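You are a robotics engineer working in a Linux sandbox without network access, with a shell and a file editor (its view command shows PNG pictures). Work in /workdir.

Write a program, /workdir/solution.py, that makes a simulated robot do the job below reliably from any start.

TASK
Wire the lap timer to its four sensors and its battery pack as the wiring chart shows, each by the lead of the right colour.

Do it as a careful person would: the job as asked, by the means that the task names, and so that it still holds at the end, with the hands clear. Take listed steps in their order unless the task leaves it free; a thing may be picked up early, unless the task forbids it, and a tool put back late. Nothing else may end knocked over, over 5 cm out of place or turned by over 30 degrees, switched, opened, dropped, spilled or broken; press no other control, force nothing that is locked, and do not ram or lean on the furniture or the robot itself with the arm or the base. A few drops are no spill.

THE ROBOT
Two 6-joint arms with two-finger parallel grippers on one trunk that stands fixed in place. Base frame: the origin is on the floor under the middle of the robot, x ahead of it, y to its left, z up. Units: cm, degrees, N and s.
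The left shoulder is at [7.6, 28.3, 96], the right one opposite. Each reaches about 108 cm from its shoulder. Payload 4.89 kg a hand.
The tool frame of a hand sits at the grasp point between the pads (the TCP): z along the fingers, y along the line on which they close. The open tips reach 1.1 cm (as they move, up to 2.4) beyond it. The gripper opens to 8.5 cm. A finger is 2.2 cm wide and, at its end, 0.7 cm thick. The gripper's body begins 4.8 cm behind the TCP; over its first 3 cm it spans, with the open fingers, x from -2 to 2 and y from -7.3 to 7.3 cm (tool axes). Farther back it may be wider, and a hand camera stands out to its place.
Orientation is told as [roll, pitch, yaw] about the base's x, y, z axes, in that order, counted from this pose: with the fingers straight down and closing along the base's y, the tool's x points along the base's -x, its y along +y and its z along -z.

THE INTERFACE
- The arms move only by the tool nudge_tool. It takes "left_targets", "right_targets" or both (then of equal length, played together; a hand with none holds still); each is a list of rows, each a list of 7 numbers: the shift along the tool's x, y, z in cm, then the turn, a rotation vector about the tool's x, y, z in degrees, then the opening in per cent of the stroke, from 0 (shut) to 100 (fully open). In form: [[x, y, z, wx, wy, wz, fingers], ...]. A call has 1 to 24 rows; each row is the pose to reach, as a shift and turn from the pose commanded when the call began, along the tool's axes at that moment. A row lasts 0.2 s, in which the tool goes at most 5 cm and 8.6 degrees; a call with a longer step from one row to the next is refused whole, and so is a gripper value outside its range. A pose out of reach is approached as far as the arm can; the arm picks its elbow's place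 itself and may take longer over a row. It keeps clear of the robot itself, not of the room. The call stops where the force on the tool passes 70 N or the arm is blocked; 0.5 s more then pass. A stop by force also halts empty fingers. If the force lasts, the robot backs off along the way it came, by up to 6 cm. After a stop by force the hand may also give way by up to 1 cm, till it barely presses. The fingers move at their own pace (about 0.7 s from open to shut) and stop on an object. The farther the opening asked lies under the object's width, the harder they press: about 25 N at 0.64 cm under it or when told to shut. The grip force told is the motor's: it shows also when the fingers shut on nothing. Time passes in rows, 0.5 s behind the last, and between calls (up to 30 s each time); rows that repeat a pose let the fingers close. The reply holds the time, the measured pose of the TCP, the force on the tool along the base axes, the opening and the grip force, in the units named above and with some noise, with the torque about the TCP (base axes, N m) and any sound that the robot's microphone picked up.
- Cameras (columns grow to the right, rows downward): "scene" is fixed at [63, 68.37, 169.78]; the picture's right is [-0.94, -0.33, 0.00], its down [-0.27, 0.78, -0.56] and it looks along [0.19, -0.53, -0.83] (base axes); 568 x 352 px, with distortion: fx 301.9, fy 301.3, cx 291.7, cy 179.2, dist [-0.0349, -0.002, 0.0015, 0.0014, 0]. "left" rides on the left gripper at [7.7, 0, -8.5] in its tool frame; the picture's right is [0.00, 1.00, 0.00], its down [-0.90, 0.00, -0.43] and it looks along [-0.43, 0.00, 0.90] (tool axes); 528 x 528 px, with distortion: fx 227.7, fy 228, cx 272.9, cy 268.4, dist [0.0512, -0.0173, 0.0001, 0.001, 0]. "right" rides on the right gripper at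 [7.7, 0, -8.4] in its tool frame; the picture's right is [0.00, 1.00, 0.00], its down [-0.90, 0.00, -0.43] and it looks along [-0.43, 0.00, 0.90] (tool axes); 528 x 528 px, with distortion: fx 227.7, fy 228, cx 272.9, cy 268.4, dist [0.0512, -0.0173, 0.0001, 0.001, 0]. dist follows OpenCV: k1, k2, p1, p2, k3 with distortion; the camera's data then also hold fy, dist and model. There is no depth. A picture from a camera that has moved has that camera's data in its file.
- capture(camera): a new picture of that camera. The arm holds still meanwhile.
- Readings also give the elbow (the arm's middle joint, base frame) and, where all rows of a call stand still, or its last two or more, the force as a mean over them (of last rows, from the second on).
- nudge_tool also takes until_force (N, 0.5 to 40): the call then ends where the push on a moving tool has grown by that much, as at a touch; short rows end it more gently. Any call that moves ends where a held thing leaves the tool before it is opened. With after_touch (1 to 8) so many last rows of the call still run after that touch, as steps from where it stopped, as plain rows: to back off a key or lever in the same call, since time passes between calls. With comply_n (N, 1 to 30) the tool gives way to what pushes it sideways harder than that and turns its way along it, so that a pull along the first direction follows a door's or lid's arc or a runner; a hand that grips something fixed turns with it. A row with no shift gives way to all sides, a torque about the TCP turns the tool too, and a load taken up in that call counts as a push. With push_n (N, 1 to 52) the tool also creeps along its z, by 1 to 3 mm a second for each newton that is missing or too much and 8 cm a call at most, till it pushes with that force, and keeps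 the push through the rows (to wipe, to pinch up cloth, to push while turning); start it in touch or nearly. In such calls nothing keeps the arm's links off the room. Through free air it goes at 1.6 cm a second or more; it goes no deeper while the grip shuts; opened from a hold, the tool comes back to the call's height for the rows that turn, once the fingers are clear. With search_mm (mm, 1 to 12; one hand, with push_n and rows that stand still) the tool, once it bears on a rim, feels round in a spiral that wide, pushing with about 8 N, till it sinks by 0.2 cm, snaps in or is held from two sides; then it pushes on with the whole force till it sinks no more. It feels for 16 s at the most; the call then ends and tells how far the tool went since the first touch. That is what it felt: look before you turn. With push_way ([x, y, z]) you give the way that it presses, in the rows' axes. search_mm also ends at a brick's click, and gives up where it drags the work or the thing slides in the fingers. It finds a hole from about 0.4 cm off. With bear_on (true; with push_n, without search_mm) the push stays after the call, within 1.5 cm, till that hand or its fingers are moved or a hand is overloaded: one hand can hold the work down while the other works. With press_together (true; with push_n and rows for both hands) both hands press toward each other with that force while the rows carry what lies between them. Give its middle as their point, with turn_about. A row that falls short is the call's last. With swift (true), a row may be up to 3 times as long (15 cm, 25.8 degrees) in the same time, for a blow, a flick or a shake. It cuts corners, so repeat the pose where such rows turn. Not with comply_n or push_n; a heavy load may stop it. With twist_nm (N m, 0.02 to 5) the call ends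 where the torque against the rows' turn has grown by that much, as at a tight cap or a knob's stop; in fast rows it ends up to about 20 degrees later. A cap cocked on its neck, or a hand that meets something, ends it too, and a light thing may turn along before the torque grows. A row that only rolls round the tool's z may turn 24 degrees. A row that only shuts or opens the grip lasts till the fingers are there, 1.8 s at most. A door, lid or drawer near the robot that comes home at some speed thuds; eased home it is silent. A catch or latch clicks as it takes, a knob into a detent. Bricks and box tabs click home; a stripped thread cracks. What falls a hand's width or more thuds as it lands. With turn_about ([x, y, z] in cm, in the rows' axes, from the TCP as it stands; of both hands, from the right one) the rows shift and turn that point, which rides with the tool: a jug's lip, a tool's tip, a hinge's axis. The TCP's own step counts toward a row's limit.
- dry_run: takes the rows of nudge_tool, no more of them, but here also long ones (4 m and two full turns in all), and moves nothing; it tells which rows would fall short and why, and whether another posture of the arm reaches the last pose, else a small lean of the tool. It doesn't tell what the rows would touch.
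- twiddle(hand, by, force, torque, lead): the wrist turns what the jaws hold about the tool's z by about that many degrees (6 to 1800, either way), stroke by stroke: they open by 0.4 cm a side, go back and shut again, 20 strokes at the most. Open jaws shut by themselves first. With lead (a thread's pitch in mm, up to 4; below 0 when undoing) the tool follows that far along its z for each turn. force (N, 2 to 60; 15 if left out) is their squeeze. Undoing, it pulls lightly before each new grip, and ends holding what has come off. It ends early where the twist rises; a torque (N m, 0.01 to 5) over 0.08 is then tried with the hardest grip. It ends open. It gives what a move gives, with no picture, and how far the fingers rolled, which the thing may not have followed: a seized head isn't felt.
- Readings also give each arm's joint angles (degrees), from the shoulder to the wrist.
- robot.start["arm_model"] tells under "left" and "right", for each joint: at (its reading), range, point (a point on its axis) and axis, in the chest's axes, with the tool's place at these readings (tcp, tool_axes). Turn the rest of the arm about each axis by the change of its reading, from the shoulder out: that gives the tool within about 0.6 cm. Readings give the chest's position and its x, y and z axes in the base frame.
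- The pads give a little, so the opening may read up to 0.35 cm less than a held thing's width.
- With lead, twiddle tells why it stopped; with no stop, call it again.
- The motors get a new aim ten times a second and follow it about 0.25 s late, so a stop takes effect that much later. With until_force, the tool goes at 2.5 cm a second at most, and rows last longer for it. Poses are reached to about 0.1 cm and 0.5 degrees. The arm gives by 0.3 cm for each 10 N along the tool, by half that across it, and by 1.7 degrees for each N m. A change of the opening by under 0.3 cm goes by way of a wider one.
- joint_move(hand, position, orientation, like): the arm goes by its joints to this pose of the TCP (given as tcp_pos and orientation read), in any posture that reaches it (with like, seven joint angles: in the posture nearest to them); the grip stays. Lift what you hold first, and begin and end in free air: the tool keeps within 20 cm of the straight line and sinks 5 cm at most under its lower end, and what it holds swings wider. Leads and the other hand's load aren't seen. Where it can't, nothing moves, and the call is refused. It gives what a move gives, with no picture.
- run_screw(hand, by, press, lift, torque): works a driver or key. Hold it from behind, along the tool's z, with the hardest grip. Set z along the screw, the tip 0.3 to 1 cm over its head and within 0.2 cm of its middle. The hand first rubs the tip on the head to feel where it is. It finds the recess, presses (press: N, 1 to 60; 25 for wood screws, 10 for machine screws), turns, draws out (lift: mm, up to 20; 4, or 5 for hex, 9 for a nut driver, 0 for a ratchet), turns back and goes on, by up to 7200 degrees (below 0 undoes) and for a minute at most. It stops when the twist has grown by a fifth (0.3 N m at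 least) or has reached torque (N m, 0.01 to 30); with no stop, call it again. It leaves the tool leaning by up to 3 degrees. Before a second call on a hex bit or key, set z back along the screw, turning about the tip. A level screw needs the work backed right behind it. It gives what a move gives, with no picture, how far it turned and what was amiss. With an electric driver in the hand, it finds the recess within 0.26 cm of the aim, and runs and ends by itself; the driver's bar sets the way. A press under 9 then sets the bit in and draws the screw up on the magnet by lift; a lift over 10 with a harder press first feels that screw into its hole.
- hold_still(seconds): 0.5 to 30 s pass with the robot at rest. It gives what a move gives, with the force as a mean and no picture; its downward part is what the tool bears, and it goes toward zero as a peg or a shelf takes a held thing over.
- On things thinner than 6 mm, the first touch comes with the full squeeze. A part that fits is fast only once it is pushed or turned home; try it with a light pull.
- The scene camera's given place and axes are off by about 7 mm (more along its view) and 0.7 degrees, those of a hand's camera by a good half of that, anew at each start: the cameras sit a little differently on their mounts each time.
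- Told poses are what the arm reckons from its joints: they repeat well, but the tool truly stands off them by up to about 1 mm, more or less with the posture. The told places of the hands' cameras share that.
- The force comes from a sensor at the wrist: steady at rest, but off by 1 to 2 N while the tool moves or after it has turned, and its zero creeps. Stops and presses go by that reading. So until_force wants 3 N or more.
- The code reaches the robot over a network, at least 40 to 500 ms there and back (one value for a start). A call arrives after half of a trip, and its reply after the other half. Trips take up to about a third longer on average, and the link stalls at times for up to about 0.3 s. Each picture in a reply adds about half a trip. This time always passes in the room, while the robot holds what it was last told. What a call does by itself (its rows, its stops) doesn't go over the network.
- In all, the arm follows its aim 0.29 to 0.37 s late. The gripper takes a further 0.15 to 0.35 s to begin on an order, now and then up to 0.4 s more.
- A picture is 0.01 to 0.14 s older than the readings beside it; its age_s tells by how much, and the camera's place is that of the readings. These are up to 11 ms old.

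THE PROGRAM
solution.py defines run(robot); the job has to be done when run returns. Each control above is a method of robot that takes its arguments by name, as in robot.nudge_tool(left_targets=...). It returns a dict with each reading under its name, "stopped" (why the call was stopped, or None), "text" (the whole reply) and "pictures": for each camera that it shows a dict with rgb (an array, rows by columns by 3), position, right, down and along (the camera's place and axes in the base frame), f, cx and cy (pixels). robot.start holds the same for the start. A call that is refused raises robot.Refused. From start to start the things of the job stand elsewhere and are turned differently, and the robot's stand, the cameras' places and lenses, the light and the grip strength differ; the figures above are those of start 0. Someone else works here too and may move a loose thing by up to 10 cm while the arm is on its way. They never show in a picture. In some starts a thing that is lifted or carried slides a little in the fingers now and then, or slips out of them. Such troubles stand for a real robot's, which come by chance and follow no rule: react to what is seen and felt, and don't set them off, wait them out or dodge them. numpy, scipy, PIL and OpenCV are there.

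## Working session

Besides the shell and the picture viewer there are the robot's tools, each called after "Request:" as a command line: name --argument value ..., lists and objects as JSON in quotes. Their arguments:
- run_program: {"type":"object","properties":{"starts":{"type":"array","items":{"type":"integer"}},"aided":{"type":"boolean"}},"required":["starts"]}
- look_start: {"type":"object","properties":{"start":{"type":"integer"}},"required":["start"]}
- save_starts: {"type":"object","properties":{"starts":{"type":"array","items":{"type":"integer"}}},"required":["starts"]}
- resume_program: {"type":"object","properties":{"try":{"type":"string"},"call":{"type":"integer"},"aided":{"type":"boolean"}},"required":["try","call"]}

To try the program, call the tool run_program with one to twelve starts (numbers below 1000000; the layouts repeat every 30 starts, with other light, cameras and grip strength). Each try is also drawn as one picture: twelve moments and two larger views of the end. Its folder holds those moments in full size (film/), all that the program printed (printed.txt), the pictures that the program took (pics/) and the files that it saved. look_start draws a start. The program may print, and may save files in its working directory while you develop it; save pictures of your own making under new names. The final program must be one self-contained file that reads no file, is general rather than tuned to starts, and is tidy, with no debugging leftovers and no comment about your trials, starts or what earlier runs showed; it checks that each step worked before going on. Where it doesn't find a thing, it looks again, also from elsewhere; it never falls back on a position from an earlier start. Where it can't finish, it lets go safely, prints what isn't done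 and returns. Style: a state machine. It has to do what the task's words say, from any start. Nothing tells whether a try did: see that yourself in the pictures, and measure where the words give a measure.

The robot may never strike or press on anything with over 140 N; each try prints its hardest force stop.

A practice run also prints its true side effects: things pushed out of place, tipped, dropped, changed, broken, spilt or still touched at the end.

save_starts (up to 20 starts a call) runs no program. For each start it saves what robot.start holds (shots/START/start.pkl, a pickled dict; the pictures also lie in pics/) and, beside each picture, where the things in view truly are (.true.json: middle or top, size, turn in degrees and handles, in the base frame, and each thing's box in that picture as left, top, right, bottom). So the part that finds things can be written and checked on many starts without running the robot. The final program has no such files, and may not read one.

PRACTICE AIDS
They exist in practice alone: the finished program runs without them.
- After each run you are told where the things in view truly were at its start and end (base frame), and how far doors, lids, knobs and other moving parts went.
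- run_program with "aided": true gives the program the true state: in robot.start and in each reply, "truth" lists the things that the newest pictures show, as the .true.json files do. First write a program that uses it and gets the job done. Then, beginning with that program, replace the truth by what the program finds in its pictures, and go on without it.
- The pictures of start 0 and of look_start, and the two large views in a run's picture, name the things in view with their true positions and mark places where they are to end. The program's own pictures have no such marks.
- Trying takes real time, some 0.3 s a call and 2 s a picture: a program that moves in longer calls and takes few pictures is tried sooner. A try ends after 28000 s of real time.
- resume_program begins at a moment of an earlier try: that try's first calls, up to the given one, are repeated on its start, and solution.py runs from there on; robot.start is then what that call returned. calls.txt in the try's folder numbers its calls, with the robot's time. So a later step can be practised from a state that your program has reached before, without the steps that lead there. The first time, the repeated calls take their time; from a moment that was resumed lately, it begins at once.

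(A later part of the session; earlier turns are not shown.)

```bash
cd /workdir; cp tmp/final_v2.py solution.py; wc -l src/*.py; cat src/i_job.py
```

```text
  118 src/a_head.py
   37 src/b_calib.py
   29 src/b_hand.py
  127 src/c_row.py
  113 src/d_chart.py
  119 src/e_space.py
  236 src/f_leads.py
   40 src/f_zheld.py
   79 src/g_arms.py
  267 src/h_plan.py
  490 src/i_job.py
 1655 total
# ---------------------------------------------------------------- the job

class State(enum.Enum):
    CALIBRATE = enum.auto()
    FIND_DEVICES = enum.auto()
    READ_CHART = enum.auto()
    SURVEY = enum.auto()
    CHOOSE = enum.auto()
    APPROACH = enum.auto()
    PICK = enum.auto()
    FETCH = enum.auto()
    CARRY = enum.auto()
    INSERT = enum.auto()
    SEAT = enum.auto()
    SET_ASIDE = enum.auto()
    LAY_DOWN = enum.auto()
    LET_GO = enum.auto()
    INSPECT = enum.auto()
    PRESS_HOME = enum.auto()
    FINISH = enum.auto()
    DONE = enum.auto()


class Job:
    """The state machine. Each state is the method of its name, and returns the next state."""
    TRIES_PER_LEAD, PUSHES, INSPECTIONS = 25, 4, 4

    def __init__(self, robot):
        self.hands = self.left, self.right = [Hand(robot, name) for name in HANDS]
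        self.hand = self.left
        self.row = self.space = self.planner = self.wiring = self.table = self.grasp = self.held = None
        self.label_views, self.failures, self.strained = [], [], set()
        self.tries = dict.fromkeys(COLOURS, 0)
        self.colour, self.inspections = None, 0

    def run(self):
        state = State.CALIBRATE
        while state is not State.DONE:
            state = getattr(self, state.name.lower())()

    # ------------------------------------------------------------ looking

    def other(self, hand):
        return self.right if hand is self.left else self.left

    def rest_pose(self, hand):
        return Pose(hand.arm.base + [58.0, 6.0 * hand.arm.side, 4.0], 15.0, 0.0)

    def look_ahead(self, tcp, tilt):
        """A picture from the free air before the devices, with the other hand out of the way."""
        hand = self.left if tcp[1] > -16 else self.right
        other = self.other(hand)
        for mover, goal in ((other, self.rest_pose(other)), (hand, Pose(np.array(tcp), tilt, 0.0))):
            if np.linalg.norm(mover.pose.tcp - goal.tcp) > 1:
                mover.move(goal)
        return hand.look()

    def travel(self, hand, goal, opening=STROKE):
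        """Bring an empty hand to a pose; whether it got there."""
        if np.linalg.norm(hand.pose.tcp - goal.tcp) < 0.1 and abs(hand.pose.tilt - goal.tilt) < 1:
            return True
        for width in (opening, min(opening, 2.2)):
            route = self.planner.travel_route(hand, goal, width)
            if route:
                hand.opening = width
                return hand.move(*route)
        return False

    def overlook(self, hand, side, depths):
        """The first of some poses high over the table that keeps well clear of the chart."""
        poses = [Pose(self.row.point(depth, side, 24), 0.0, self.row.yaw) for depth in depths]
        return next((pose for pose in poses if self.space.room(hand.arm, [pose], STROKE) > 3), poses[-1])

    def post(self, hand):
        """Where a hand waits and overlooks its side of the table."""
        return self.overlook(hand, self.row.local(hand.arm.base)[1], (3, -2, -8))

    def send(self, hand, goal, opening=STROKE):
        """Bring an empty hand to a pose, once the other is out of its way; whether it got there."""
        other = self.other(hand)
        post = self.post(other)
        self.travel(other, post)
        return np.linalg.norm(other.tcp - post.tcp) < 8 and self.travel(hand, goal, opening)

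    def look_from(self, hand, pose):
        """A picture from a pose, or None if the hand cannot go there."""
        if self.space.room(hand.arm, [pose], STROKE) < 1.5:
            return None
        return hand.look() if self.send(hand, pose) else None

    def add_look(self, hand, pose):
        view = self.look_from(hand, pose)
        if view is not None:
            self.table.add(Sight(view, self.space))

    def search(self, colour):
        """Look from further places, the nearest to the lead's cable first, till its loose plugs are seen."""
        places = []
        for hand in self.hands:
            outer = self.row.local(hand.arm.base)[1]
            end = hand.arm.side * (hand.arm.side * self.row.local(self.row.boxes)[:, 1]).max()
            for depth, side, height, tilt, yaw in ((12, outer, 21, 22, 0), (10, outer + 12 * hand.arm.side, 21, 22, 0),
                                                   (6, end + 8 * hand.arm.side, 19, 0, -50 * hand.arm.side),
                                                   (-8, end, 19, 0, 0), (-12, outer, 19, 0, 0)):
                places.append((hand, Pose(self.row.point(depth, side, height), tilt, self.row.yaw + yaw)))
        beads = self.table.cable(colour)
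        if len(beads):
            places.sort(key=lambda place: np.linalg.norm(beads[:, :2] - place[1].tcp[:2], axis=1).min())
        for hand, pose in places[:5] if len(beads) else places:
            if len(self.table.loose(colour)) >= len(self.open_sockets(colour)):
                return
            self.add_look(hand, pose)

    def open_sockets(self, colour):
        return [socket for socket in self.wiring[colour] if socket not in self.space.plugged]

    def open_leads(self):
        return [colour for colour in COLOURS if self.open_sockets(colour) and self.tries[colour] < self.TRIES_PER_LEAD]

    # ------------------------------------------------------------ states

    def calibrate(self):
        """Learn how each hand's camera sits on its mount, from the finger pads against the table."""
        for hand in (self.right, self.left):
            hand.move(self.rest_pose(hand))
        for hand in (self.left, self.right):
            for x, side, z in ((60, 40, 90), (60, 30, 90), (58, 35, 94), (62, 46, 89), (58, 24, 89), (64, 38, 96)):
                if len(hand.mounts) < 3:
                    hand.move(Pose(np.array([x, side * hand.arm.side, z], float), 0.0, 0.0))
                    hand.look()
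            hand.move(self.rest_pose(hand))
        return State.FIND_DEVICES

    def find_devices(self):
        for x, y, z in ((66, -6, 94), (66, 4, 94), (66, -15, 94), (60, -6, 97), (72, -6, 96)):
            row = find_row(self.look_ahead((x, y, z), 40.0))
            if row is None:
                continue
            sides = row.local(row.boxes)[:, 1]
            self.label_views = [self.look_ahead(row.point(-11, side, 12), 50.0)
                                for side in (sides.max() - 4, 0, sides.min() + 6)]
            self.row = refine_row(row, self.label_views)
            if self.row is not None:
                return State.READ_CHART
        print("The lap timer and its five devices were not found.")
        return State.FINISH

    def read_chart(self):
        for depth, side, height in ((-13, -3, 34), (-13, 8, 34), (-13, -13, 34), (-20, -3, 36), (-8, -3, 38)):
            view = self.look_ahead(self.row.point(depth, side, height), 75.0)
            chart = find_chart(view, self.row)
            self.wiring = None if chart is None else read_chart(view, chart, self.label_views, self.row)
            if self.wiring is not None:
                self.space = Space(self.row, chart)
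                self.planner = Planner(self.space, self.hands)
                self.hand = min(self.hands, key=lambda hand: abs(hand.pose.tcp[1]))
                return State.SURVEY
            for socket in self.row.sockets[[PORTS, PORTS // 2, -1]]:
                place = socket - 10 * self.row.inward + 9 * UP - side / 4 * self.row.leftward
                self.label_views.append(self.look_ahead(place, 50.0))
        print("The wiring chart could not be read.")
        return State.FINISH

    def survey(self):
        self.table = TableMap(self.space)
        self.add_look(self.hand, self.overlook(self.hand, -3, (-7, -11, -15)))
        for hand in (self.hand, self.other(self.hand)):
            self.add_look(hand, self.post(hand))
        return State.CHOOSE

    def choose(self):
        """Go on with a lead that is begun; else take one that is easy to pick up and lies near the front."""
        colours = self.open_leads()
        if not colours:
            return State.INSPECT
        self.colour = min(colours, key=self.rank)
        self.search(self.colour)
        self.grasp = self.plug_grasp()
        if self.grasp is None or self.grasp.cost > TUG_COST:
            self.grasp = self.cable_grasp() or self.grasp
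        self.tries[self.colour] += 1 if self.grasp else 3
        if self.grasp is None:
            return State.SURVEY
        return State.FETCH if self.grasp.drop else State.APPROACH

    def rank(self, colour):
        costs = [grasp.cost + 0.1 * self.row.local(grasp.point)[0] for grasp in self.plug_grasps(colour)]
        return self.tries[colour] // 5, len(self.open_sockets(colour)), min(costs, default=np.inf)

    def anchor(self):
        """The socket that already holds the lead in hand, or None."""
        sockets = [socket for socket in self.wiring[self.colour] if socket in self.space.plugged]
        return self.row.sockets[sockets[0]] if sockets else None

    def doubt(self, grasp):
        """What failed grasps of the same kind at about the same place add to the cost of this one."""
        return sum(5 if failed.hand is grasp.hand else 2.5 for failed in self.failures
                   if failed.colour == grasp.colour and (failed.plug is None) == (grasp.plug is None)
                   and np.linalg.norm(failed.point - grasp.point) < 4)

    def loose_plugs(self, colour):
        return self.table.loose(colour)[:len(self.open_sockets(colour))]

    def socket_for(self, plug):
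        return self.planner.nearest(self.open_sockets(plug.colour), plug.middle)

    def plug_grasps(self, colour):
        """The best few ways to take each loose plug of a lead."""
        grasps = [replace(grasp, cost=grasp.cost + self.doubt(grasp))
                  for plug in self.loose_plugs(colour) for hand in self.hands
                  for grasp in self.planner.plug_grasps(self.table, plug, self.socket_for(plug), [hand])[:3]]
        return sorted(grasps, key=lambda grasp: grasp.cost)

    def plug_grasp(self):
        for grasp in self.plug_grasps(self.colour):
            if grasp.socket is None:
                grasp.spot = self.planner.relay_spot(self.table, grasp, self.socket_for(grasp.plug), self.anchor())
            if grasp.socket is not None or grasp.spot is not None:
                return grasp
        return None

    def cable_grasp(self):
        """A pull at the cable that brings a hidden, hemmed-in, distant or hanging plug into the open."""
        plugs, beads, anchor = self.loose_plugs(self.colour), self.table.cable(self.colour), self.anchor()
        if len(beads) < 4:
            return None
        lengths = along_cable(beads, beads[0] if anchor is None else anchor)
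        end = plugs[0].middle if plugs else beads[lengths.argmax()]
        hanging = None if plugs or anchor is None else self.planner.hanging_grasp(self.table, self.colour, anchor)
        grasps = self.planner.cable_grasps(self.table, self.colour, end, 0.5 + self.tries[self.colour] // 8)
        lying = itertools.filterfalse(self.doubt, grasps)
        for grasp in [hanging] if hanging and self.doubt(hanging) < 15 else itertools.islice(lying, 12):
            length = LEAD_LENGTH if plugs or grasp.drop else min(LEAD_LENGTH, lengths.max() + 4)
            grasp.spot = self.planner.tug_spot(self.table, grasp, end, anchor, length)
            if grasp.spot is not None:
                return grasp
        return None

    def give_up_grasp(self, reason):
        print(f"{self.colour} lead: {reason}")
        self.failures.append(self.grasp)
        lifted = self.hand.opening == 0 and self.hand.width > 0.1 and self.hand.tcp[2] > self.grasp.pose.tcp[2] + 1.2
        return State.SET_ASIDE if lifted else State.LET_GO

    def approach(self):
        """Hover over the place of the grasp, and see from near that the lead still lies there."""
        self.hand = hand = self.grasp.hand
        for _ in range(3):
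            if not self.send(hand, self.grasp.hover, self.grasp.opening):
                return self.give_up_grasp("the hand did not get over it")
            near = TableMap(self.space)
            near.add(Sight(hand.look(), self.space, PITCHES))
            grasp = self.seen_again(near)
            if grasp is None:
                return self.give_up_grasp("it is not where it was seen")
            shift = np.linalg.norm(grasp.point - self.grasp.point)
            if shift > 4:
                self.failures.append(self.grasp)
            shift += abs(grasp.pose.yaw - self.grasp.pose.yaw) / 15
            self.grasp = grasp
            if shift < (2.5 if grasp.plug else 0.8):
                return State.PICK
        return self.give_up_grasp("it keeps shifting")

    def seen_again(self, near):
        """The grasp, set right by a near picture; None if that does not show the thing."""
        old = self.grasp
        if old.plug is None:
            beads = near.cable(self.colour)
            gaps = np.linalg.norm(beads - old.point, axis=1)
            if not len(beads) or gaps.min() > 4:
                return None
            across = heading(old.pose.yaw + 90)
            shift = (beads[gaps < gaps.min() + 0.7].mean(axis=0) - old.point) @ across * across
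            if not self.planner.can_stand(self.hand, old.pose.shifted(shift), old.opening):
                return None
            return replace(old, pose=old.pose.shifted(shift), point=old.point + shift)
        plug = min(near.loose(self.colour), key=lambda plug: np.linalg.norm(plug.middle - old.point), default=None)
        if plug is None or np.linalg.norm(plug.middle - old.point) > 12:
            return None
        for grasp in self.planner.plug_grasps(near, plug, self.socket_for(old.plug), [self.hand]):
            if old.socket is not None and grasp.socket is not None:
                return grasp
            if old.socket is None and (grasp.pose.tilt, grasp.backward) == (old.pose.tilt, old.backward):
                return replace(grasp, spot=old.spot)
        return None

    def touch_down(self, pose):
        """Lower the hand onto the table at a pose; how much higher than that it met something, or None."""
        hand = self.hand
        if not hand.move(pose.at_height(hand.pose.tcp[2])):
            return None
        if hand.move(pose.shifted(1.0 * UP), step=0.5, guard=5.0):
            if hand.move(pose.shifted(-0.7 * UP), step=0.2, guard=3.5):
                return None
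        return hand.pose.tcp[2] - pose.tcp[2]

    def pick(self):
        hand, grasp = self.hand, self.grasp
        hand.opening = grasp.opening
        height = self.touch_down(grasp.pose)
        if height is None or height > 0.75:
            return self.give_up_grasp("the fingers did not get down beside it")
        hand.move(hand.pose.shifted(FINGER_CLEARANCE * UP))
        hand.grip(0.0)
        if not self.holding():
            return self.give_up_grasp(f"the fingers shut to {hand.width:.2f} cm")
        if grasp.plug:
            middle = (grasp.point - hand.pose.tcp) @ hand.pose.axes * [1, 0, 1]
            self.held = Held(middle, grasp.pose.tilt + grasp.plug.pitch)
        return State.CARRY

    def fetch(self):
        """Feel for a cable that hangs from the front edge, a little above its plug, and lift it back over the table."""
        self.hand = hand = self.grasp.hand
        row, (edge, side, _) = self.row, self.row.local(self.grasp.point)
        top = Pose(row.point(edge - 10, side, 14), 50.0, row.yaw)
        if not self.send(hand, top):
            return self.give_up_grasp("the hand did not get to its hanging end")
        hand.opening = STROKE
        for out, aside, higher in ((3, 0, 0), (3, 0, 3), (3, 5, 2), (3, -5, 2), (5.5, 0, 2)):
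            pinch = replace(top, tcp=row.point(edge - out, side + aside, min(higher - self.grasp.drop, -4)))
            if hand.move(self.planner.in_lane(pinch, edge - 10), pinch, step=1.5, guard=6.0):
                hand.grip(0.0)
                if not self.holding():
                    hand.grip(STROKE)
            hand.move(self.planner.in_lane(hand.pose, edge - 9).shifted(3 * UP), step=1.5)
            if self.holding():
                if self.haul([replace(top, tilt=15.0), self.grasp.pose.at_height(top.tcp[2])]) and self.holding():
                    return State.CARRY
                break
        return self.give_up_grasp("its hanging end was not brought up")

    def holding(self):
        low, high = (1.1, 1.6) if self.grasp.plug else (0.1, 0.6)
        return low < self.hand.width < high

    def before_socket(self, hole, gap):
        """The pose that holds the plug level, with its pin so far before a hole."""
        pose = Pose(hole, self.held.tilt, self.row.yaw)
        return pose.shifted(-(PIN_END + gap) * self.row.inward - pose.axes @ self.held.middle)

    def haul(self, route):
        """Carry a lead along a route, and note the sockets at which a snag or a pull at the cable may have drawn."""
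        arrived = self.hand.move(*route, step=2.0, guard=6.0)
        if not arrived and self.holding():
            self.strained.update(self.space.plugged)
        elif self.grasp.plug is None:
            self.strained.update(self.space.plugged.keys() & self.wiring[self.colour])
        return arrived

    def carry(self):
        hand, grasp = self.hand, self.grasp
        goal = grasp.spot or self.before_socket(self.row.sockets[grasp.socket], 3.0)
        route = None
        if grasp.plug and self.anchor() is None:
            far_socket = next(socket for socket in self.wiring[self.colour] if socket != self.socket_for(grasp.plug))
            route = self.planner.high_route(self.table, grasp, goal, far_socket)
        route = route or self.planner.low_route(hand, goal)
        if route is None:
            return self.give_up_grasp("there is no room to carry it")
        if not self.haul(route) or not self.holding():
            return self.give_up_grasp("it caught on something" if self.holding() else "it slipped in the fingers")
        return State.LAY_DOWN if grasp.spot else State.INSERT

    def insert(self):
        """Aim by a picture of the hole and the held plug, and push till it snaps in; a miss tells where the pin is."""
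        hand, socket = self.hand, self.grasp.socket
        hole = self.row.sockets[socket]
        for _ in range(self.PUSHES):
            if not hand.move(self.before_socket(hole - 0.5 * UP, 3.0), step=1.0, guard=6.0) or not self.holding():
                break
            view = hand.look()
            seen = see_hole(view, self.row, self.row.sockets[socket], 0.45)
            hole = hole if seen is None else seen
            self.held = self.held.seen(view, self.colour) or self.held
            if self.space.room(hand.arm, [self.before_socket(hole, 0.0)], 1.4) < 0:
                break
            if self.push_in(hole):
                self.space.plugged[socket] = self.colour
                return State.SEAT
            gap = self.gap_to(hole)
            hand.move(hand.pose.shifted(-3 * self.row.inward), step=1.0)
            if not -0.45 < gap < 0.9:
                break
            self.held.middle = self.held.middle + gap * self.held.axes[0]
        return self.give_up_grasp("its plug did not go into the socket")

    def gap_to(self, hole):
        return (self.before_socket(hole, 0.0).tcp - self.hand.tcp) @ self.row.inward

    def push_in(self, hole):
        """Push the pin at a hole, and on if it sticks half-way in; whether it snapped in."""
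        hand = self.hand
        if not hand.move(self.before_socket(hole, 2.5), self.before_socket(hole, 0.6), step=0.5, guard=6.0):
            return False
        hand.move(self.before_socket(hole, -2.0), step=0.16, guard=17.0)
        if not hand.heard("snap") and -1.2 < self.gap_to(hole) < -0.45:
            hand.move(hand.pose.shifted(1.5 * self.row.inward), step=0.16, guard=22.0)
        return hand.heard("snap")

    def push_home(self):
        """Shut the fingers on a plug in its socket and push it on; whether it met the socket's end."""
        hand = self.hand
        hand.grip(0.0)
        return hand.width > 1.1 and not hand.move(hand.pose.shifted(2.0 * self.row.inward), step=0.16, guard=17.0)

    def seat(self):
        """Let the plug straighten itself in the socket, since a tilted one stops short, and push it home."""
        hand = self.hand
        hand.grip(2.2)
        hand.move(hand.pose.shifted(-0.3 * self.row.inward))
        if not self.push_home():
            self.strained.add(self.grasp.socket)
        return State.LET_GO

    def set_aside(self):
        """Bring what the fingers still hold to a bare place or back to where it lay, to begin anew from there."""
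        hand, grasp = self.hand, self.grasp
        bare = grasp.plug and self.planner.relay_spot(self.table, grasp, self.socket_for(grasp.plug), self.anchor())
        for grasp.spot in filter(None, (bare, grasp.pose)):
            route = self.planner.low_route(hand, grasp.spot)
            if route and self.haul(route):
                return State.LAY_DOWN
        return State.LET_GO

    def lay_down(self):
        if self.touch_down(self.grasp.spot) is not None:
            self.hand.move(self.hand.pose.shifted(0.1 * UP))
        return State.LET_GO

    def let_go(self):
        """Open the fingers and lift them clear."""
        hand = self.hand
        hand.grip(max(2.2, hand.opening))
        hand.move(hand.pose.at_height(max(hand.pose.tcp[2], self.row.table + 10)), step=1.5)
        return State.SURVEY

    def inspect(self):
        """Look at each socket from the front, and take up again what is not plugged in."""
        self.inspections += 1
        sides = self.row.local(self.row.boxes)[:, 1]
        for hand, side in ((self.left, sides.max() - 4), (self.left, 0), (self.right, sides.min() + 6)):
            view = self.look_from(hand, Pose(self.row.point(-11, side, 13), 45.0, self.row.yaw))
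            self.hand = hand
            for socket in list(self.space.plugged) if view is not None else []:
                if see_hole(view, self.row, self.row.sockets[socket], 0.35) is not None:
                    print(f"{self.space.plugged.pop(socket)} lead: a plug has come out")
        if self.inspections >= self.INSPECTIONS:
            return State.FINISH
        if self.open_leads():
            return State.SURVEY
        if any(hand.popped for hand in self.hands):
            self.strained.update(self.space.plugged)
        return State.PRESS_HOME if self.strained else State.FINISH

    def press_home(self):
        """Take hold of each plug that may have been drawn at, and push it to the end of its socket."""
        sockets, self.strained = self.space.plugged.keys() & self.strained, set()
        self.left.popped = self.right.popped = False
        for socket in sorted(sockets, key=lambda socket: self.row.sockets[socket, 1]):
            colour = self.space.plugged.pop(socket)
            if not self.press(socket):
                print(f"{colour} lead: a plug could not be pressed home again")
            self.space.plugged[socket] = colour
        return State.INSPECT

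    def press(self, socket):
        hands = self.planner.by_nearness(self.row.sockets[socket])
        self.hand = hand = next((hand for hand in hands if self.planner.can_insert(hand, 20, socket)), hands[0])
        pose = self.planner.insert_pose(hand, 20, socket, -0.5)
        if not self.send(hand, pose.shifted(HOVER * UP), 2.4):
            return False
        pressed = hand.move(pose, step=0.5, guard=5.0) and self.push_home()
        self.let_go()
        return pressed

    def finish(self):
        for hand in self.hands:
            if self.planner is None:
                hand.move(self.rest_pose(hand))
            else:
                self.travel(hand, self.rest_pose(hand))
        undone = [colour for colour in COLOURS if self.wiring is None or self.open_sockets(colour)]
        print("Not done: the " + ", ".join(undone) + " lead(s)." if undone else "All five leads are plugged in.")
        return State.DONE


def run(robot):
    Job(robot).run()
```

```bash
cd /workdir; cat src/g_arms.py; cat mk.sh; cat ed.py
```

```text
# ---------------------------------------------------------------- moving a hand

# The force sensor's zero shifts as the hand turns, so a call that is guarded by force turns only so far.
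GUARDED_TURN = 20.0


class Hand:
    """One arm with its gripper and camera. It keeps the commanded pose, from which the rows are counted."""

    def __init__(self, robot, name):
        self.robot, self.name, self.reading = robot, name, robot.start
        base = np.add(robot.start["chest position"], robot.start["arm_model"][name]["point"][0])
        self.arm = Arm(1 if name == "left" else -1, base)
        self.opening, self.mounts, self.popped = STROKE, [], False
        self.settle()

    @property
    def tcp(self):
        return np.array(self.reading[self.name + "_tcp_pos"], float)

    @property
    def measured_axes(self):
        return rotation_of(self.reading[self.name + "_orientation"])

    @property
    def width(self):
        return float(self.reading[self.name + "_width"])

    def heard(self, sound):
        return any(sound in line for line in self.reading["text"].splitlines() if "heard" in line)

    def settle(self):
        """Count from where the hand is, after a move that did not end where it was told to."""
        self.axes = self.measured_axes
        yaw = yaw_of(self.axes[:, 1]) - 90
        tilt = np.degrees(np.arctan2(self.axes[:, 2] @ heading(yaw), -self.axes[2, 2]))
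        self.pose = self.arm.pose(self.tcp, float(tilt), yaw)

    def play(self, poses, guard=None):
        """Go through the poses, one a row; False if the hand is stopped or falls short."""
        options = {"until_force": guard} if guard else {}
        percent = 100.0 * self.opening / STROKE
        while poses:
            turned = [np.linalg.norm(turn_between(self.axes, pose.axes)) for pose in poses[:20]]
            count = next((index + 1 for index, turn in enumerate(turned) if guard and turn > GUARDED_TURN), 20)
            part, poses = poses[:count], poses[count:]
            rows = [np.r_[(pose.tcp - self.pose.tcp) @ self.axes, turn_between(self.axes, pose.axes), percent].tolist()
                    for pose in part]
            try:
                self.reading = self.robot.nudge_tool(**{self.name + "_targets": rows}, **options)
            except self.robot.Refused:
                return False
            self.popped |= self.heard("pop")
            self.pose, self.axes = part[-1], part[-1].axes
            short = (np.linalg.norm(self.tcp - self.pose.tcp) > 0.8
                     or np.linalg.norm(turn_between(self.axes, self.measured_axes)) > 4)
            if self.reading["stopped"] or short:
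                self.settle()
                return False
        return True

    def move(self, *goals, step=4.0, guard=None):
        """Go through the goals in straight lines, pausing at each so that no corner is cut."""
        poses = []
        for start, goal in zip((self.pose,) + goals, goals):
            poses += start.steps_to(goal, step, 7.5) + [goal]
        return self.play(poses, guard)

    def grip(self, opening):
        self.opening = opening
        self.play([self.pose] * 2)

    def look(self):
        picture = self.robot.capture(camera=self.name)["pictures"][self.name]
        if len(self.mounts) < 5 and self.width > STROKE - 0.2:
            mount = camera_mount(View(picture, self.tcp, self.measured_axes, self.width))
            self.mounts += [] if mount is None else [mount]
        mount = np.median(self.mounts, axis=0) if self.mounts else np.zeros(6)
        return View(picture, self.tcp, self.measured_axes, self.width, mount)
#!/bin/bash
# mk.sh dev | final
cd /workdir; python3 devlib.py x
if [ "$1" = dev ]; then cat dev_tail.py >> solution.py; fi
python3 -c "import ast;ast.parse(open('/workdir/solution.py').read())"; wc -l solution.py
def sub(name, *pairs):
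    p=f'/workdir/src/{name}.py'; s=open(p).read()
    for a,b in pairs:
        if isinstance(a,tuple):
            i=s.index(a[0]); j=s.index(a[1],i) if a[1] else len(s); s=s[:i]+b+s[j:]
        else:
            assert a in s,a; s=s.replace(a,b)
    open(p,'w').write(s)
```

```bash
cd /workdir; cat src/h_plan.py; sed -n 1,118p src/a_head.py
```

```text
# ---------------------------------------------------------------- planning

HOVER, TRAVEL_HEIGHT, CARRY_HEIGHT, HIGH_SIDE = 5.0, 19.0, 8.5, 56.0
LANE, SAFE_LANE, INNER_LANE = -11.5, -9.5, -7.0
INSERT_TILTS, OTHER_TILTS = (20, 25, 15, 30, 10, 35), (0, 40)
FINGER_CLEARANCE, TUG_COST, STIFF_LENGTH = 0.13, 7.0, 7.0


@dataclass
class Grasp:
    """A way to take a plug, or its cable at some distance (trail) from it, and where to bring it.

    Backward: the plug points against the hand's heading. Drop: how far below the table's edge a hanging cable is taken.
    """
    hand: Hand
    pose: Pose
    opening: float
    colour: str
    point: np.ndarray
    cost: float
    plug: Plug = None
    backward: bool = False
    trail: float = 0.0
    drop: float = 0.0
    socket: int = None
    spot: Pose = None

    @property
    def hover(self):
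        return self.pose.shifted(HOVER * UP)


def grasp_pose(arm, point, table, tilt, yaw):
    """The pose in which the fingers stand on the table on both sides of a barrel's middle."""
    axes = leaning(tilt, yaw)
    front, back = axes @ [-PAD_HALF_WIDTH, 0, TIP_SHUT], axes @ [PAD_HALF_WIDTH, 0, TIP_SHUT]
    tcp = point + 0.8 * heading(yaw) - front
    return arm.pose(np.r_[tcp[:2], table - back[2]], tilt, yaw)


def cable_pose(arm, point, table, tilt, yaw):
    """The pose in which the lowest corners of the fingers stand on both sides of a point of a cable."""
    tcp = np.r_[point[:2], table] - leaning(tilt, yaw) @ [PAD_HALF_WIDTH * min(tilt / 15, 1), 0, TIP_SHUT]
    return arm.pose(tcp, tilt, yaw)


class Planner:
    """Chooses grasps, places to lay a plug down, and routes."""

    def __init__(self, space, hands):
        self.space, self.row, self.hands = space, space.row, hands

    def insert_pose(self, hand, tilt, socket, gap):
        """About where a hand is when it holds a plug's pin so far before a socket."""
        middle = self.row.sockets[socket] - (PIN_END + gap) * self.row.inward
        return grasp_pose(hand.arm, middle, middle[2] - BARREL_RADIUS, tilt, self.row.yaw)

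    def can_insert(self, hand, tilt, socket):
        return tilt in INSERT_TILTS and hand.arm.reaches(self.insert_pose(hand, tilt, socket, -2.0), 0.5)

    def can_stand(self, hand, pose, opening):
        """Whether a hand can go straight down to a pose on the table, and up from it again."""
        return self.space.room(hand.arm, [pose.shifted(rise * UP) for rise in (0.0, 3.0, 6.5)], opening) > 0.3

    def nearest(self, sockets, point):
        return min(sockets, key=lambda index: np.linalg.norm(self.row.sockets[index] - point))

    def by_nearness(self, point):
        return sorted(self.hands, key=lambda hand: abs(hand.arm.base[1] - point[1]))

    def can_take(self, spot, yaw, socket):
        """Whether a hand could bring a plug that lies about there to a socket."""
        return any(self.can_insert(hand, tilt, socket) and all(
            self.can_stand(hand, grasp_pose(hand.arm, spot + shift * self.row.leftward, self.row.table, tilt, yaw), 4.0)
            for shift in (-3, 3)) for hand in self.hands for tilt in INSERT_TILTS)

    def plug_grasps(self, table, plug, socket, hands):
        """The ways to take a plug, the best first; each with the socket if the hand can bring it there."""
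        grasps = []
        for opening in (2.9, 2.2):
            clutter = table.clutter(plug.middle, plug.yaw, BARREL_RADIUS + 0.15, opening / 2 + PAD_THICKNESS + 0.2)
            for hand, tilt, backward in itertools.product(hands, INSERT_TILTS + OTHER_TILTS, (False, True)):
                pose = grasp_pose(hand.arm, plug.middle, self.row.table, tilt, plug.yaw + 180 * backward)
                if self.can_stand(hand, pose, opening):
                    direct = not backward and self.can_insert(hand, tilt + plug.pitch, socket)
                    stretched = not hand.arm.reaches(pose.shifted(6.5 * UP), 1.0)
                    cost = (min(clutter, 8) + 3 * (not direct) + backward + abs(tilt + plug.pitch - 20) / 20
                            + 0.5 * (opening < 2.5) + 0.3 * (hand.arm.side * plug.middle[1] < 0) + 3 * stretched)
                    grasps.append(Grasp(hand, pose, opening, plug.colour, plug.middle, cost, plug, backward,
                                        socket=socket if direct else None))
        return sorted(grasps, key=lambda grasp: grasp.cost)

    def cable_grasps(self, table, colour, end, allowed):
        """The ways to take a cable with at most the allowed clutter, the nearest to the end to be moved first."""
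        beads = table.cable(colour)
        trails = along_cable(beads, end)
        for index in np.argsort(trails):
            bead = beads[index]
            near = np.linalg.norm(beads - bead, axis=1) < 1.9
            if near.sum() < 4 or any(np.linalg.norm(plug.middle - bead) < 4.2 for plug in table.plugs):
                continue
            offsets = beads[near] - beads[near].mean(axis=0)
            tangent = np.linalg.svd(offsets)[2][0]
            yaw = yaw_of(tangent if offsets @ tangent @ trails[near] < 0 else -tangent)
            widths = [width for width in (2.6, 1.4) if table.clutter(bead, yaw, 0.7, width / 2 + 0.9) <= allowed]
            if not widths:
                continue
            ways = (0, 30, 15), self.by_nearness(bead), (0, 20, -20, 40, -40), (abs(yaw) > 90, abs(yaw) <= 90)
            for tilt, hand, skew, backward in itertools.product(*ways):
                pose = cable_pose(hand.arm, bead, self.row.table, tilt, yaw + skew + 180 * backward)
                opening = widths[0] + abs(skew) / 60
                if self.can_stand(hand, pose, opening):
                    yield Grasp(hand, pose, opening, colour, bead, TUG_COST, backward=backward, trail=trails[index])
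                    break

    def hanging_grasp(self, table, colour, anchor):
        """The way to take a cable that runs from a socket over the table's front edge; None if it does not."""
        beads = table.cable(colour)
        at_edge = table.at(table.labels == OFF_TABLE, beads - 1.5 * self.row.inward) > 0
        lengths = np.where(at_edge & (self.row.local(beads)[:, 0] < LANE), along_cable(beads, anchor), np.inf)
        hanging = LEAD_LENGTH - lengths.min()
        if hanging < 9:
            return None
        point, drop = beads[lengths.argmin()], max(hanging - STIFF_LENGTH - 1, 5.0)
        hand = self.by_nearness(point)[0]
        pose = self.in_lane(cable_pose(hand.arm, point, self.row.table, 0, self.row.yaw))
        return Grasp(hand, pose, STROKE, colour, point, TUG_COST, backward=True, trail=hanging - drop, drop=drop)

    def edge_risk(self, points):
        """How much nearer to the table's front edge than is safe for a loose plug these points are."""
        return np.maximum(SAFE_LANE - self.row.local(points)[:, 0], 0)

    def lane_spots(self, table, anchor, slack, lifted=None):
        """Places before the row, within the slack of what holds the lead's other end, with their bare radius."""
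        spots = grid(self.row.point(-14, -60, 0), 1.5 * self.row.inward, 1.5 * self.row.leftward, 7, 81).reshape(-1, 3)
        if anchor is not None:
            spots = spots[np.linalg.norm(spots - anchor, axis=1) < slack]
        return spots, table.at(table.bare_round(lifted), spots)

    def relay_spot(self, table, grasp, socket, anchor):
        """Where to lay a plug so that a hand can take it from there to its socket; None if nowhere."""
        spots, bare = self.lane_spots(table, anchor, LEAD_LENGTH - 12)
        costs = self.edge_risk(spots) - 2 * np.minimum(bare, 4) + 0.02 * np.linalg.norm(spots - grasp.point, axis=1)
        for index, turn in itertools.product(np.argsort(costs), (0, 45, -45, 90, -90)):
            yaw = self.row.yaw + turn
            pose = grasp_pose(grasp.hand.arm, spots[index], self.row.table, grasp.pose.tilt, yaw + 180 * grasp.backward)
            if self.can_stand(grasp.hand, pose, 4.0) and self.can_take(spots[index], yaw, socket):
                return pose
        return None

    def landing_path(self, table, grasp, goal, socket):
        """Poses that set the far plug of a hanging lead down and drag it till it lies flat in the open; or None."""
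        spots, bare = self.lane_spots(table, goal.tcp, LEAD_LENGTH - 9, grasp.colour)
        spans = (goal.tcp - spots) @ self.row.leftward
        ways = np.outer(np.sign(spans), self.row.leftward)
        bare_below = table.at(table.bare_round(grasp.colour), spots - 9 * ways)
        costs = (self.edge_risk(spots) - np.minimum(bare_below, 6) - 0.5 * np.minimum(bare, 6)
                 + 0.15 * np.abs(np.abs(spans) - (LEAD_LENGTH - 16))
                 + 0.06 * np.linalg.norm(spots - grasp.point, axis=1))
        paths = []
        for index in np.argsort(costs):
            along = ways[index]
            path = [self.high_pose(grasp, spots[index] - 11 * along),
                    self.in_lane(Pose(spots[index] + 25 * along + 31 * UP, 30.0, self.row.yaw), INNER_LANE)]
            if abs(path[0].tcp[1]) < HIGH_SIDE and all(grasp.hand.arm.reaches(pose, 0.5) for pose in path):
                if self.can_take(spots[index], yaw_of(-along), socket):
                    return path
                paths.append(path)
            if len(paths) > 25:
                break
        return paths[0] if paths else None

    def high_pose(self, grasp, spot):
        """The pose in which the far plug of a held lead hangs just over a spot."""
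        droop = (-3.0 if grasp.backward else 2.0) * self.row.inward
        return Pose(spot + droop + (LEAD_LENGTH + 5) * UP, 30.0 if grasp.backward else 45.0, self.row.yaw)

    def lifting_path(self, table, grasp):
        """Poses that lift a lead along its own track and round the end of the row; none if it lies before the row."""
        depths, sides, _ = self.row.local(table.cable(grasp.colour)).T
        if not (depths > -2).any():
            return []
        side, ends = np.median(sides[depths > -2]), self.row.local(self.row.boxes)[:, 1]
        side = max(side, ends.max() + 11) if side > 0 else min(side, ends.min() - 11)
        spot = self.row.point(-7, side, 0)
        return [self.high_pose(grasp, np.clip(spot, [0, -HIGH_SIDE, 0], [np.inf, HIGH_SIDE, np.inf]))]

    def tug_spot(self, table, grasp, end, anchor, length):
        """Where to pull a cable so that the plug at its end comes to lie in the open; None if nowhere.

        The first stretch of the cable stands out from the fingers; the rest trails toward where its end lay.
        """
        spots, bare = self.lane_spots(table, anchor, length - 6 - grasp.trail)
        stiff, open_wood, options = min(grasp.trail, STIFF_LENGTH), table.bare_round(), []
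        for turn in (0, 45, -45, 90, -90):
            ahead = heading(grasp.pose.yaw + turn + 180 * grasp.backward)
            bends = spots + stiff * ahead
            spans = np.linalg.norm(end - bends, axis=1, keepdims=True)
            ends = bends + (end - bends) * np.minimum((grasp.trail - stiff) / np.maximum(spans, 0.1), 1)
            costs = (1.5 * (self.edge_risk(spots) + self.edge_risk(ends)) - np.minimum(self.space.distance(ends), 10)
                     - np.minimum(table.at(open_wood, ends), 3) - np.minimum(bare, 1.5) + abs(turn) / 90
                     + 0.02 * np.linalg.norm(spots - grasp.point, axis=1)
                     - (0 if anchor is None else unit(spots - anchor) @ ahead))
            moved = np.linalg.norm(ends - end, axis=1) > 6
            options += zip(costs[moved], spots[moved], itertools.repeat(turn))
        poses = (cable_pose(grasp.hand.arm, spot, self.row.table, grasp.pose.tilt, grasp.pose.yaw + turn)
                 for _, spot, turn in sorted(options, key=lambda option: option[0]))
        return next((pose for pose in poses if self.can_stand(grasp.hand, pose, 4.0)), None)

    def in_lane(self, pose, depth=LANE):
        return pose.shifted((depth - self.row.local(pose.tcp)[0]) * self.row.inward)

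    def best_route(self, hand, routes, width, margin):
        """The first of the routes that leaves the margin, else the roomiest that touches nothing; or None.

        A hand that stands nearer to something, or is stretched farther than is planned for, is still let away.
        """
        spare = 0.0 if hand.arm.reaches(hand.pose) else -2.0
        now = self.space.room(hand.arm, [hand.pose], width, spare)
        best, most = None, np.clip(now - 0.1, -1.5, 0.0)
        for route in routes:
            steps = [step for first, last in zip([hand.pose] + route, route) for step in first.steps_to(last, 1.5, 8.0)]
            room = self.space.room(hand.arm, steps, width, spare)
            if room > most:
                best, most = route, room
                if room >= min(margin, now - 0.1):
                    break
        return best

    def travel_route(self, hand, goal, width):
        """Poses that bring an empty hand to the goal over the devices and round the chart."""
        height = self.row.table + TRAVEL_HEIGHT
        first, last = (pose.at_height(max(pose.tcp[2], height)) for pose in (hand.pose, goal))
        back = [pose.shifted(-6 * self.row.inward) for pose in (first, last)]
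        lane = [self.in_lane(pose) for pose in (first, last)]
        middles = [[first, last], [first, back[1]], [back[0], last], back, [first, lane[1]], [lane[0], last],
                   [first] + lane + [last], [back[0]] + lane + [back[1]]]
        margin = min(1.5, self.space.room(hand.arm, [goal], width) - 0.2)
        return self.best_route(hand, [middle + [goal] for middle in middles], width, margin)

    def ways_out(self, hand):
        """Ways to lift a held lead off the table and, as far as need be, away from the row's end and the chart."""
        outward = np.sign(self.row.local(hand.pose.tcp)[1]) * self.row.leftward
        for height, aside in itertools.product((CARRY_HEIGHT, 11.0, 15.0), (0, 5, 10, 16)):
            lifted = hand.pose.at_height(max(hand.pose.tcp[2], self.row.table + height))
            yield [lifted, lifted.shifted(aside * outward)]

    def low_route(self, hand, goal):
        """Poses that bring a lead low round the row's end and along the lane before it, to end over the goal."""
        last = goal.at_height(self.row.table + CARRY_HEIGHT)
        routes = []
        for way in self.ways_out(hand):
            front = self.in_lane(way[-1]).at_height(min(way[-1].tcp[2], self.row.table + 11))
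            middles = [[Pose(front.tcp, goal.tilt, goal.yaw)], [front]]
            if self.row.local(hand.pose.tcp)[0] < -6:
                middles.insert(0, [])
            routes += [way + middle + [self.in_lane(goal).at_height(front.tcp[2]), last] for middle in middles]
        return self.best_route(hand, routes, 1.4, 2.0)

    def high_route(self, table, grasp, goal, far_socket):
        """Poses that peel a free lead off the table and off other leads, land its far plug and end over the goal."""
        landing = self.landing_path(table, grasp, goal, far_socket)
        if landing is None:
            return None
        last = goal.at_height(self.row.table + CARRY_HEIGHT)
        path = self.lifting_path(table, grasp) + landing + [self.in_lane(last, INNER_LANE).shifted(2 * UP), last]
        return self.best_route(grasp.hand, [way + path for way in self.ways_out(grasp.hand)], 1.4, 2.0)
"""Wire the lap timer to its sensors and its battery pack as the wiring chart shows.

Units are cm, degrees and N, in the robot's base frame unless a name says otherwise.
"""
import enum
import functools
import itertools
from dataclasses import dataclass, replace

import cv2
import numpy as np
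from scipy import ndimage, optimize
from scipy.sparse import csgraph
from scipy.spatial.transform import Rotation

HANDS = ("left", "right")
COLOURS = ("red", "green", "blue", "yellow", "white")
UP = np.array([0.0, 0.0, 1.0])
FINGERS_DOWN = np.diag([-1.0, 1.0, -1.0])

# A plug along its axis, from the middle of its barrel: boot, barrel, pin.
BOOT_END, BARREL_END, PIN_END = -2.4, 1.4, 2.4
BARREL_RADIUS, CABLE_RADIUS, LEAD_LENGTH = 0.69, 0.2, 48.0

# The finger pads, in the tool frame.
PAD_HALF_WIDTH, PAD_THICKNESS, PAD_LENGTH = 1.1, 0.7, 3.75
TIP_OPEN, TIP_SHUT, STROKE = 1.1, 2.4, 8.5


# ---------------------------------------------------------------- geometry

def rotation_of(orientation):
    return Rotation.from_euler("xyz", orientation, degrees=True).as_matrix() @ FINGERS_DOWN


def leaning(tilt, yaw):
    """Tool axes with the fingers leaning by tilt from straight down toward the heading yaw."""
    return rotation_of([0.0, -tilt, yaw])


def heading(yaw):
    return np.array([np.cos(np.radians(yaw)), np.sin(np.radians(yaw)), 0.0])


def yaw_of(vector):
    return float(np.degrees(np.arctan2(vector[1], vector[0])))


def wrap(angle):
    return (angle + 180.0) % 360.0 - 180.0


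def unit(vector):
    return vector / np.linalg.norm(vector, axis=-1, keepdims=True)


def turn_between(first, second):
    """Rotation vector, in the first axes, that turns them into the second."""
    return Rotation.from_matrix(first.T @ second).as_rotvec(degrees=True)


def grid(origin, across, down, columns, rows):
    u, v = np.meshgrid(np.arange(columns), np.arange(rows))
    return np.asarray(origin) + u[..., None] * np.asarray(across) + v[..., None] * np.asarray(down)


# ---------------------------------------------------------------- pictures

class View:
    """A picture with the place of its camera and of the tool that carries it."""

    def __init__(self, picture, tcp, axes, width, mount=(0.0,) * 6):
        self.rgb = np.asarray(picture["rgb"], np.float32)
        self.tcp, self.tool_axes, self.width = np.asarray(tcp, float), axes, width
        self.position = np.asarray(picture["position"], float) + axes @ np.asarray(mount[:3])
        left, _, right = np.linalg.svd(np.array([picture[key] for key in ("right", "down", "along")], float).T)
        self.axes = Rotation.from_rotvec(axes @ np.asarray(mount[3:]), degrees=True).as_matrix() @ left @ right
        self.lens = np.array([[picture["f"], 0.0, picture["cx"]],
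                              [0.0, picture.get("fy", picture["f"]), picture["cy"]], [0.0, 0.0, 1.0]])
        self.dist = np.asarray(picture.get("dist", np.zeros(5)), float)
        self.grey = self.rgb.mean(axis=2)

    def project(self, points):
        """Pixels of base-frame points; far outside the picture for those that it cannot show."""
        local = (np.asarray(points, float) - self.position) @ self.axes
        depth = np.maximum(local[..., 2], 1e-3)
        x, y = local[..., 0] / depth, local[..., 1] / depth
        r2 = x * x + y * y
        k1, k2, p1, p2, k3 = self.dist
        gain = 1 + r2 * (k1 + r2 * (k2 + r2 * k3))
        u = self.lens[0, 0] * (x * gain + 2 * p1 * x * y + p2 * (r2 + 2 * x * x)) + self.lens[0, 2]
        v = self.lens[1, 1] * (y * gain + p1 * (r2 + 2 * y * y) + 2 * p2 * x * y) + self.lens[1, 2]
        return np.where((r2 < 3.2)[..., None], np.stack([u, v], -1), -1000.0)

    def rays(self, pixels):
        pixels = np.asarray(pixels, float)
        flat = cv2.undistortPoints(pixels.reshape(-1, 1, 2), self.lens, self.dist).reshape(-1, 2)
        return unit(np.c_[flat, np.ones(len(flat))] @ self.axes.T).reshape(pixels.shape[:-1] + (3,))

    def on_plane(self, pixels, point, normal):
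        rays = self.rays(pixels)
        return self.position + rays * ((point - self.position) @ normal / (rays @ normal))[..., None]

    def from_tool(self, points):
        return self.tcp + np.asarray(points) @ self.tool_axes.T

    def inside(self, pixels, margin=2):
        height, width = self.grey.shape
        return ((pixels >= margin) & (pixels <= np.array([width, height]) - 1 - margin)).all(-1)


def sample(image, pixels, interpolation=cv2.INTER_LINEAR):
    """The image's values at pixels of any array shape; zero outside it."""
    pixels = np.asarray(pixels, np.float32)
    flat = pixels.reshape(-1, 2)
    padded = np.pad(flat, ((0, 512 - len(flat) % 512), (0, 0))).reshape(-1, 512, 2)
    values = cv2.remap(image, padded[..., 0].copy(), padded[..., 1].copy(), interpolation)
    return values.reshape((-1,) + image.shape[2:])[:len(flat)].reshape(pixels.shape[:-1] + image.shape[2:])
```

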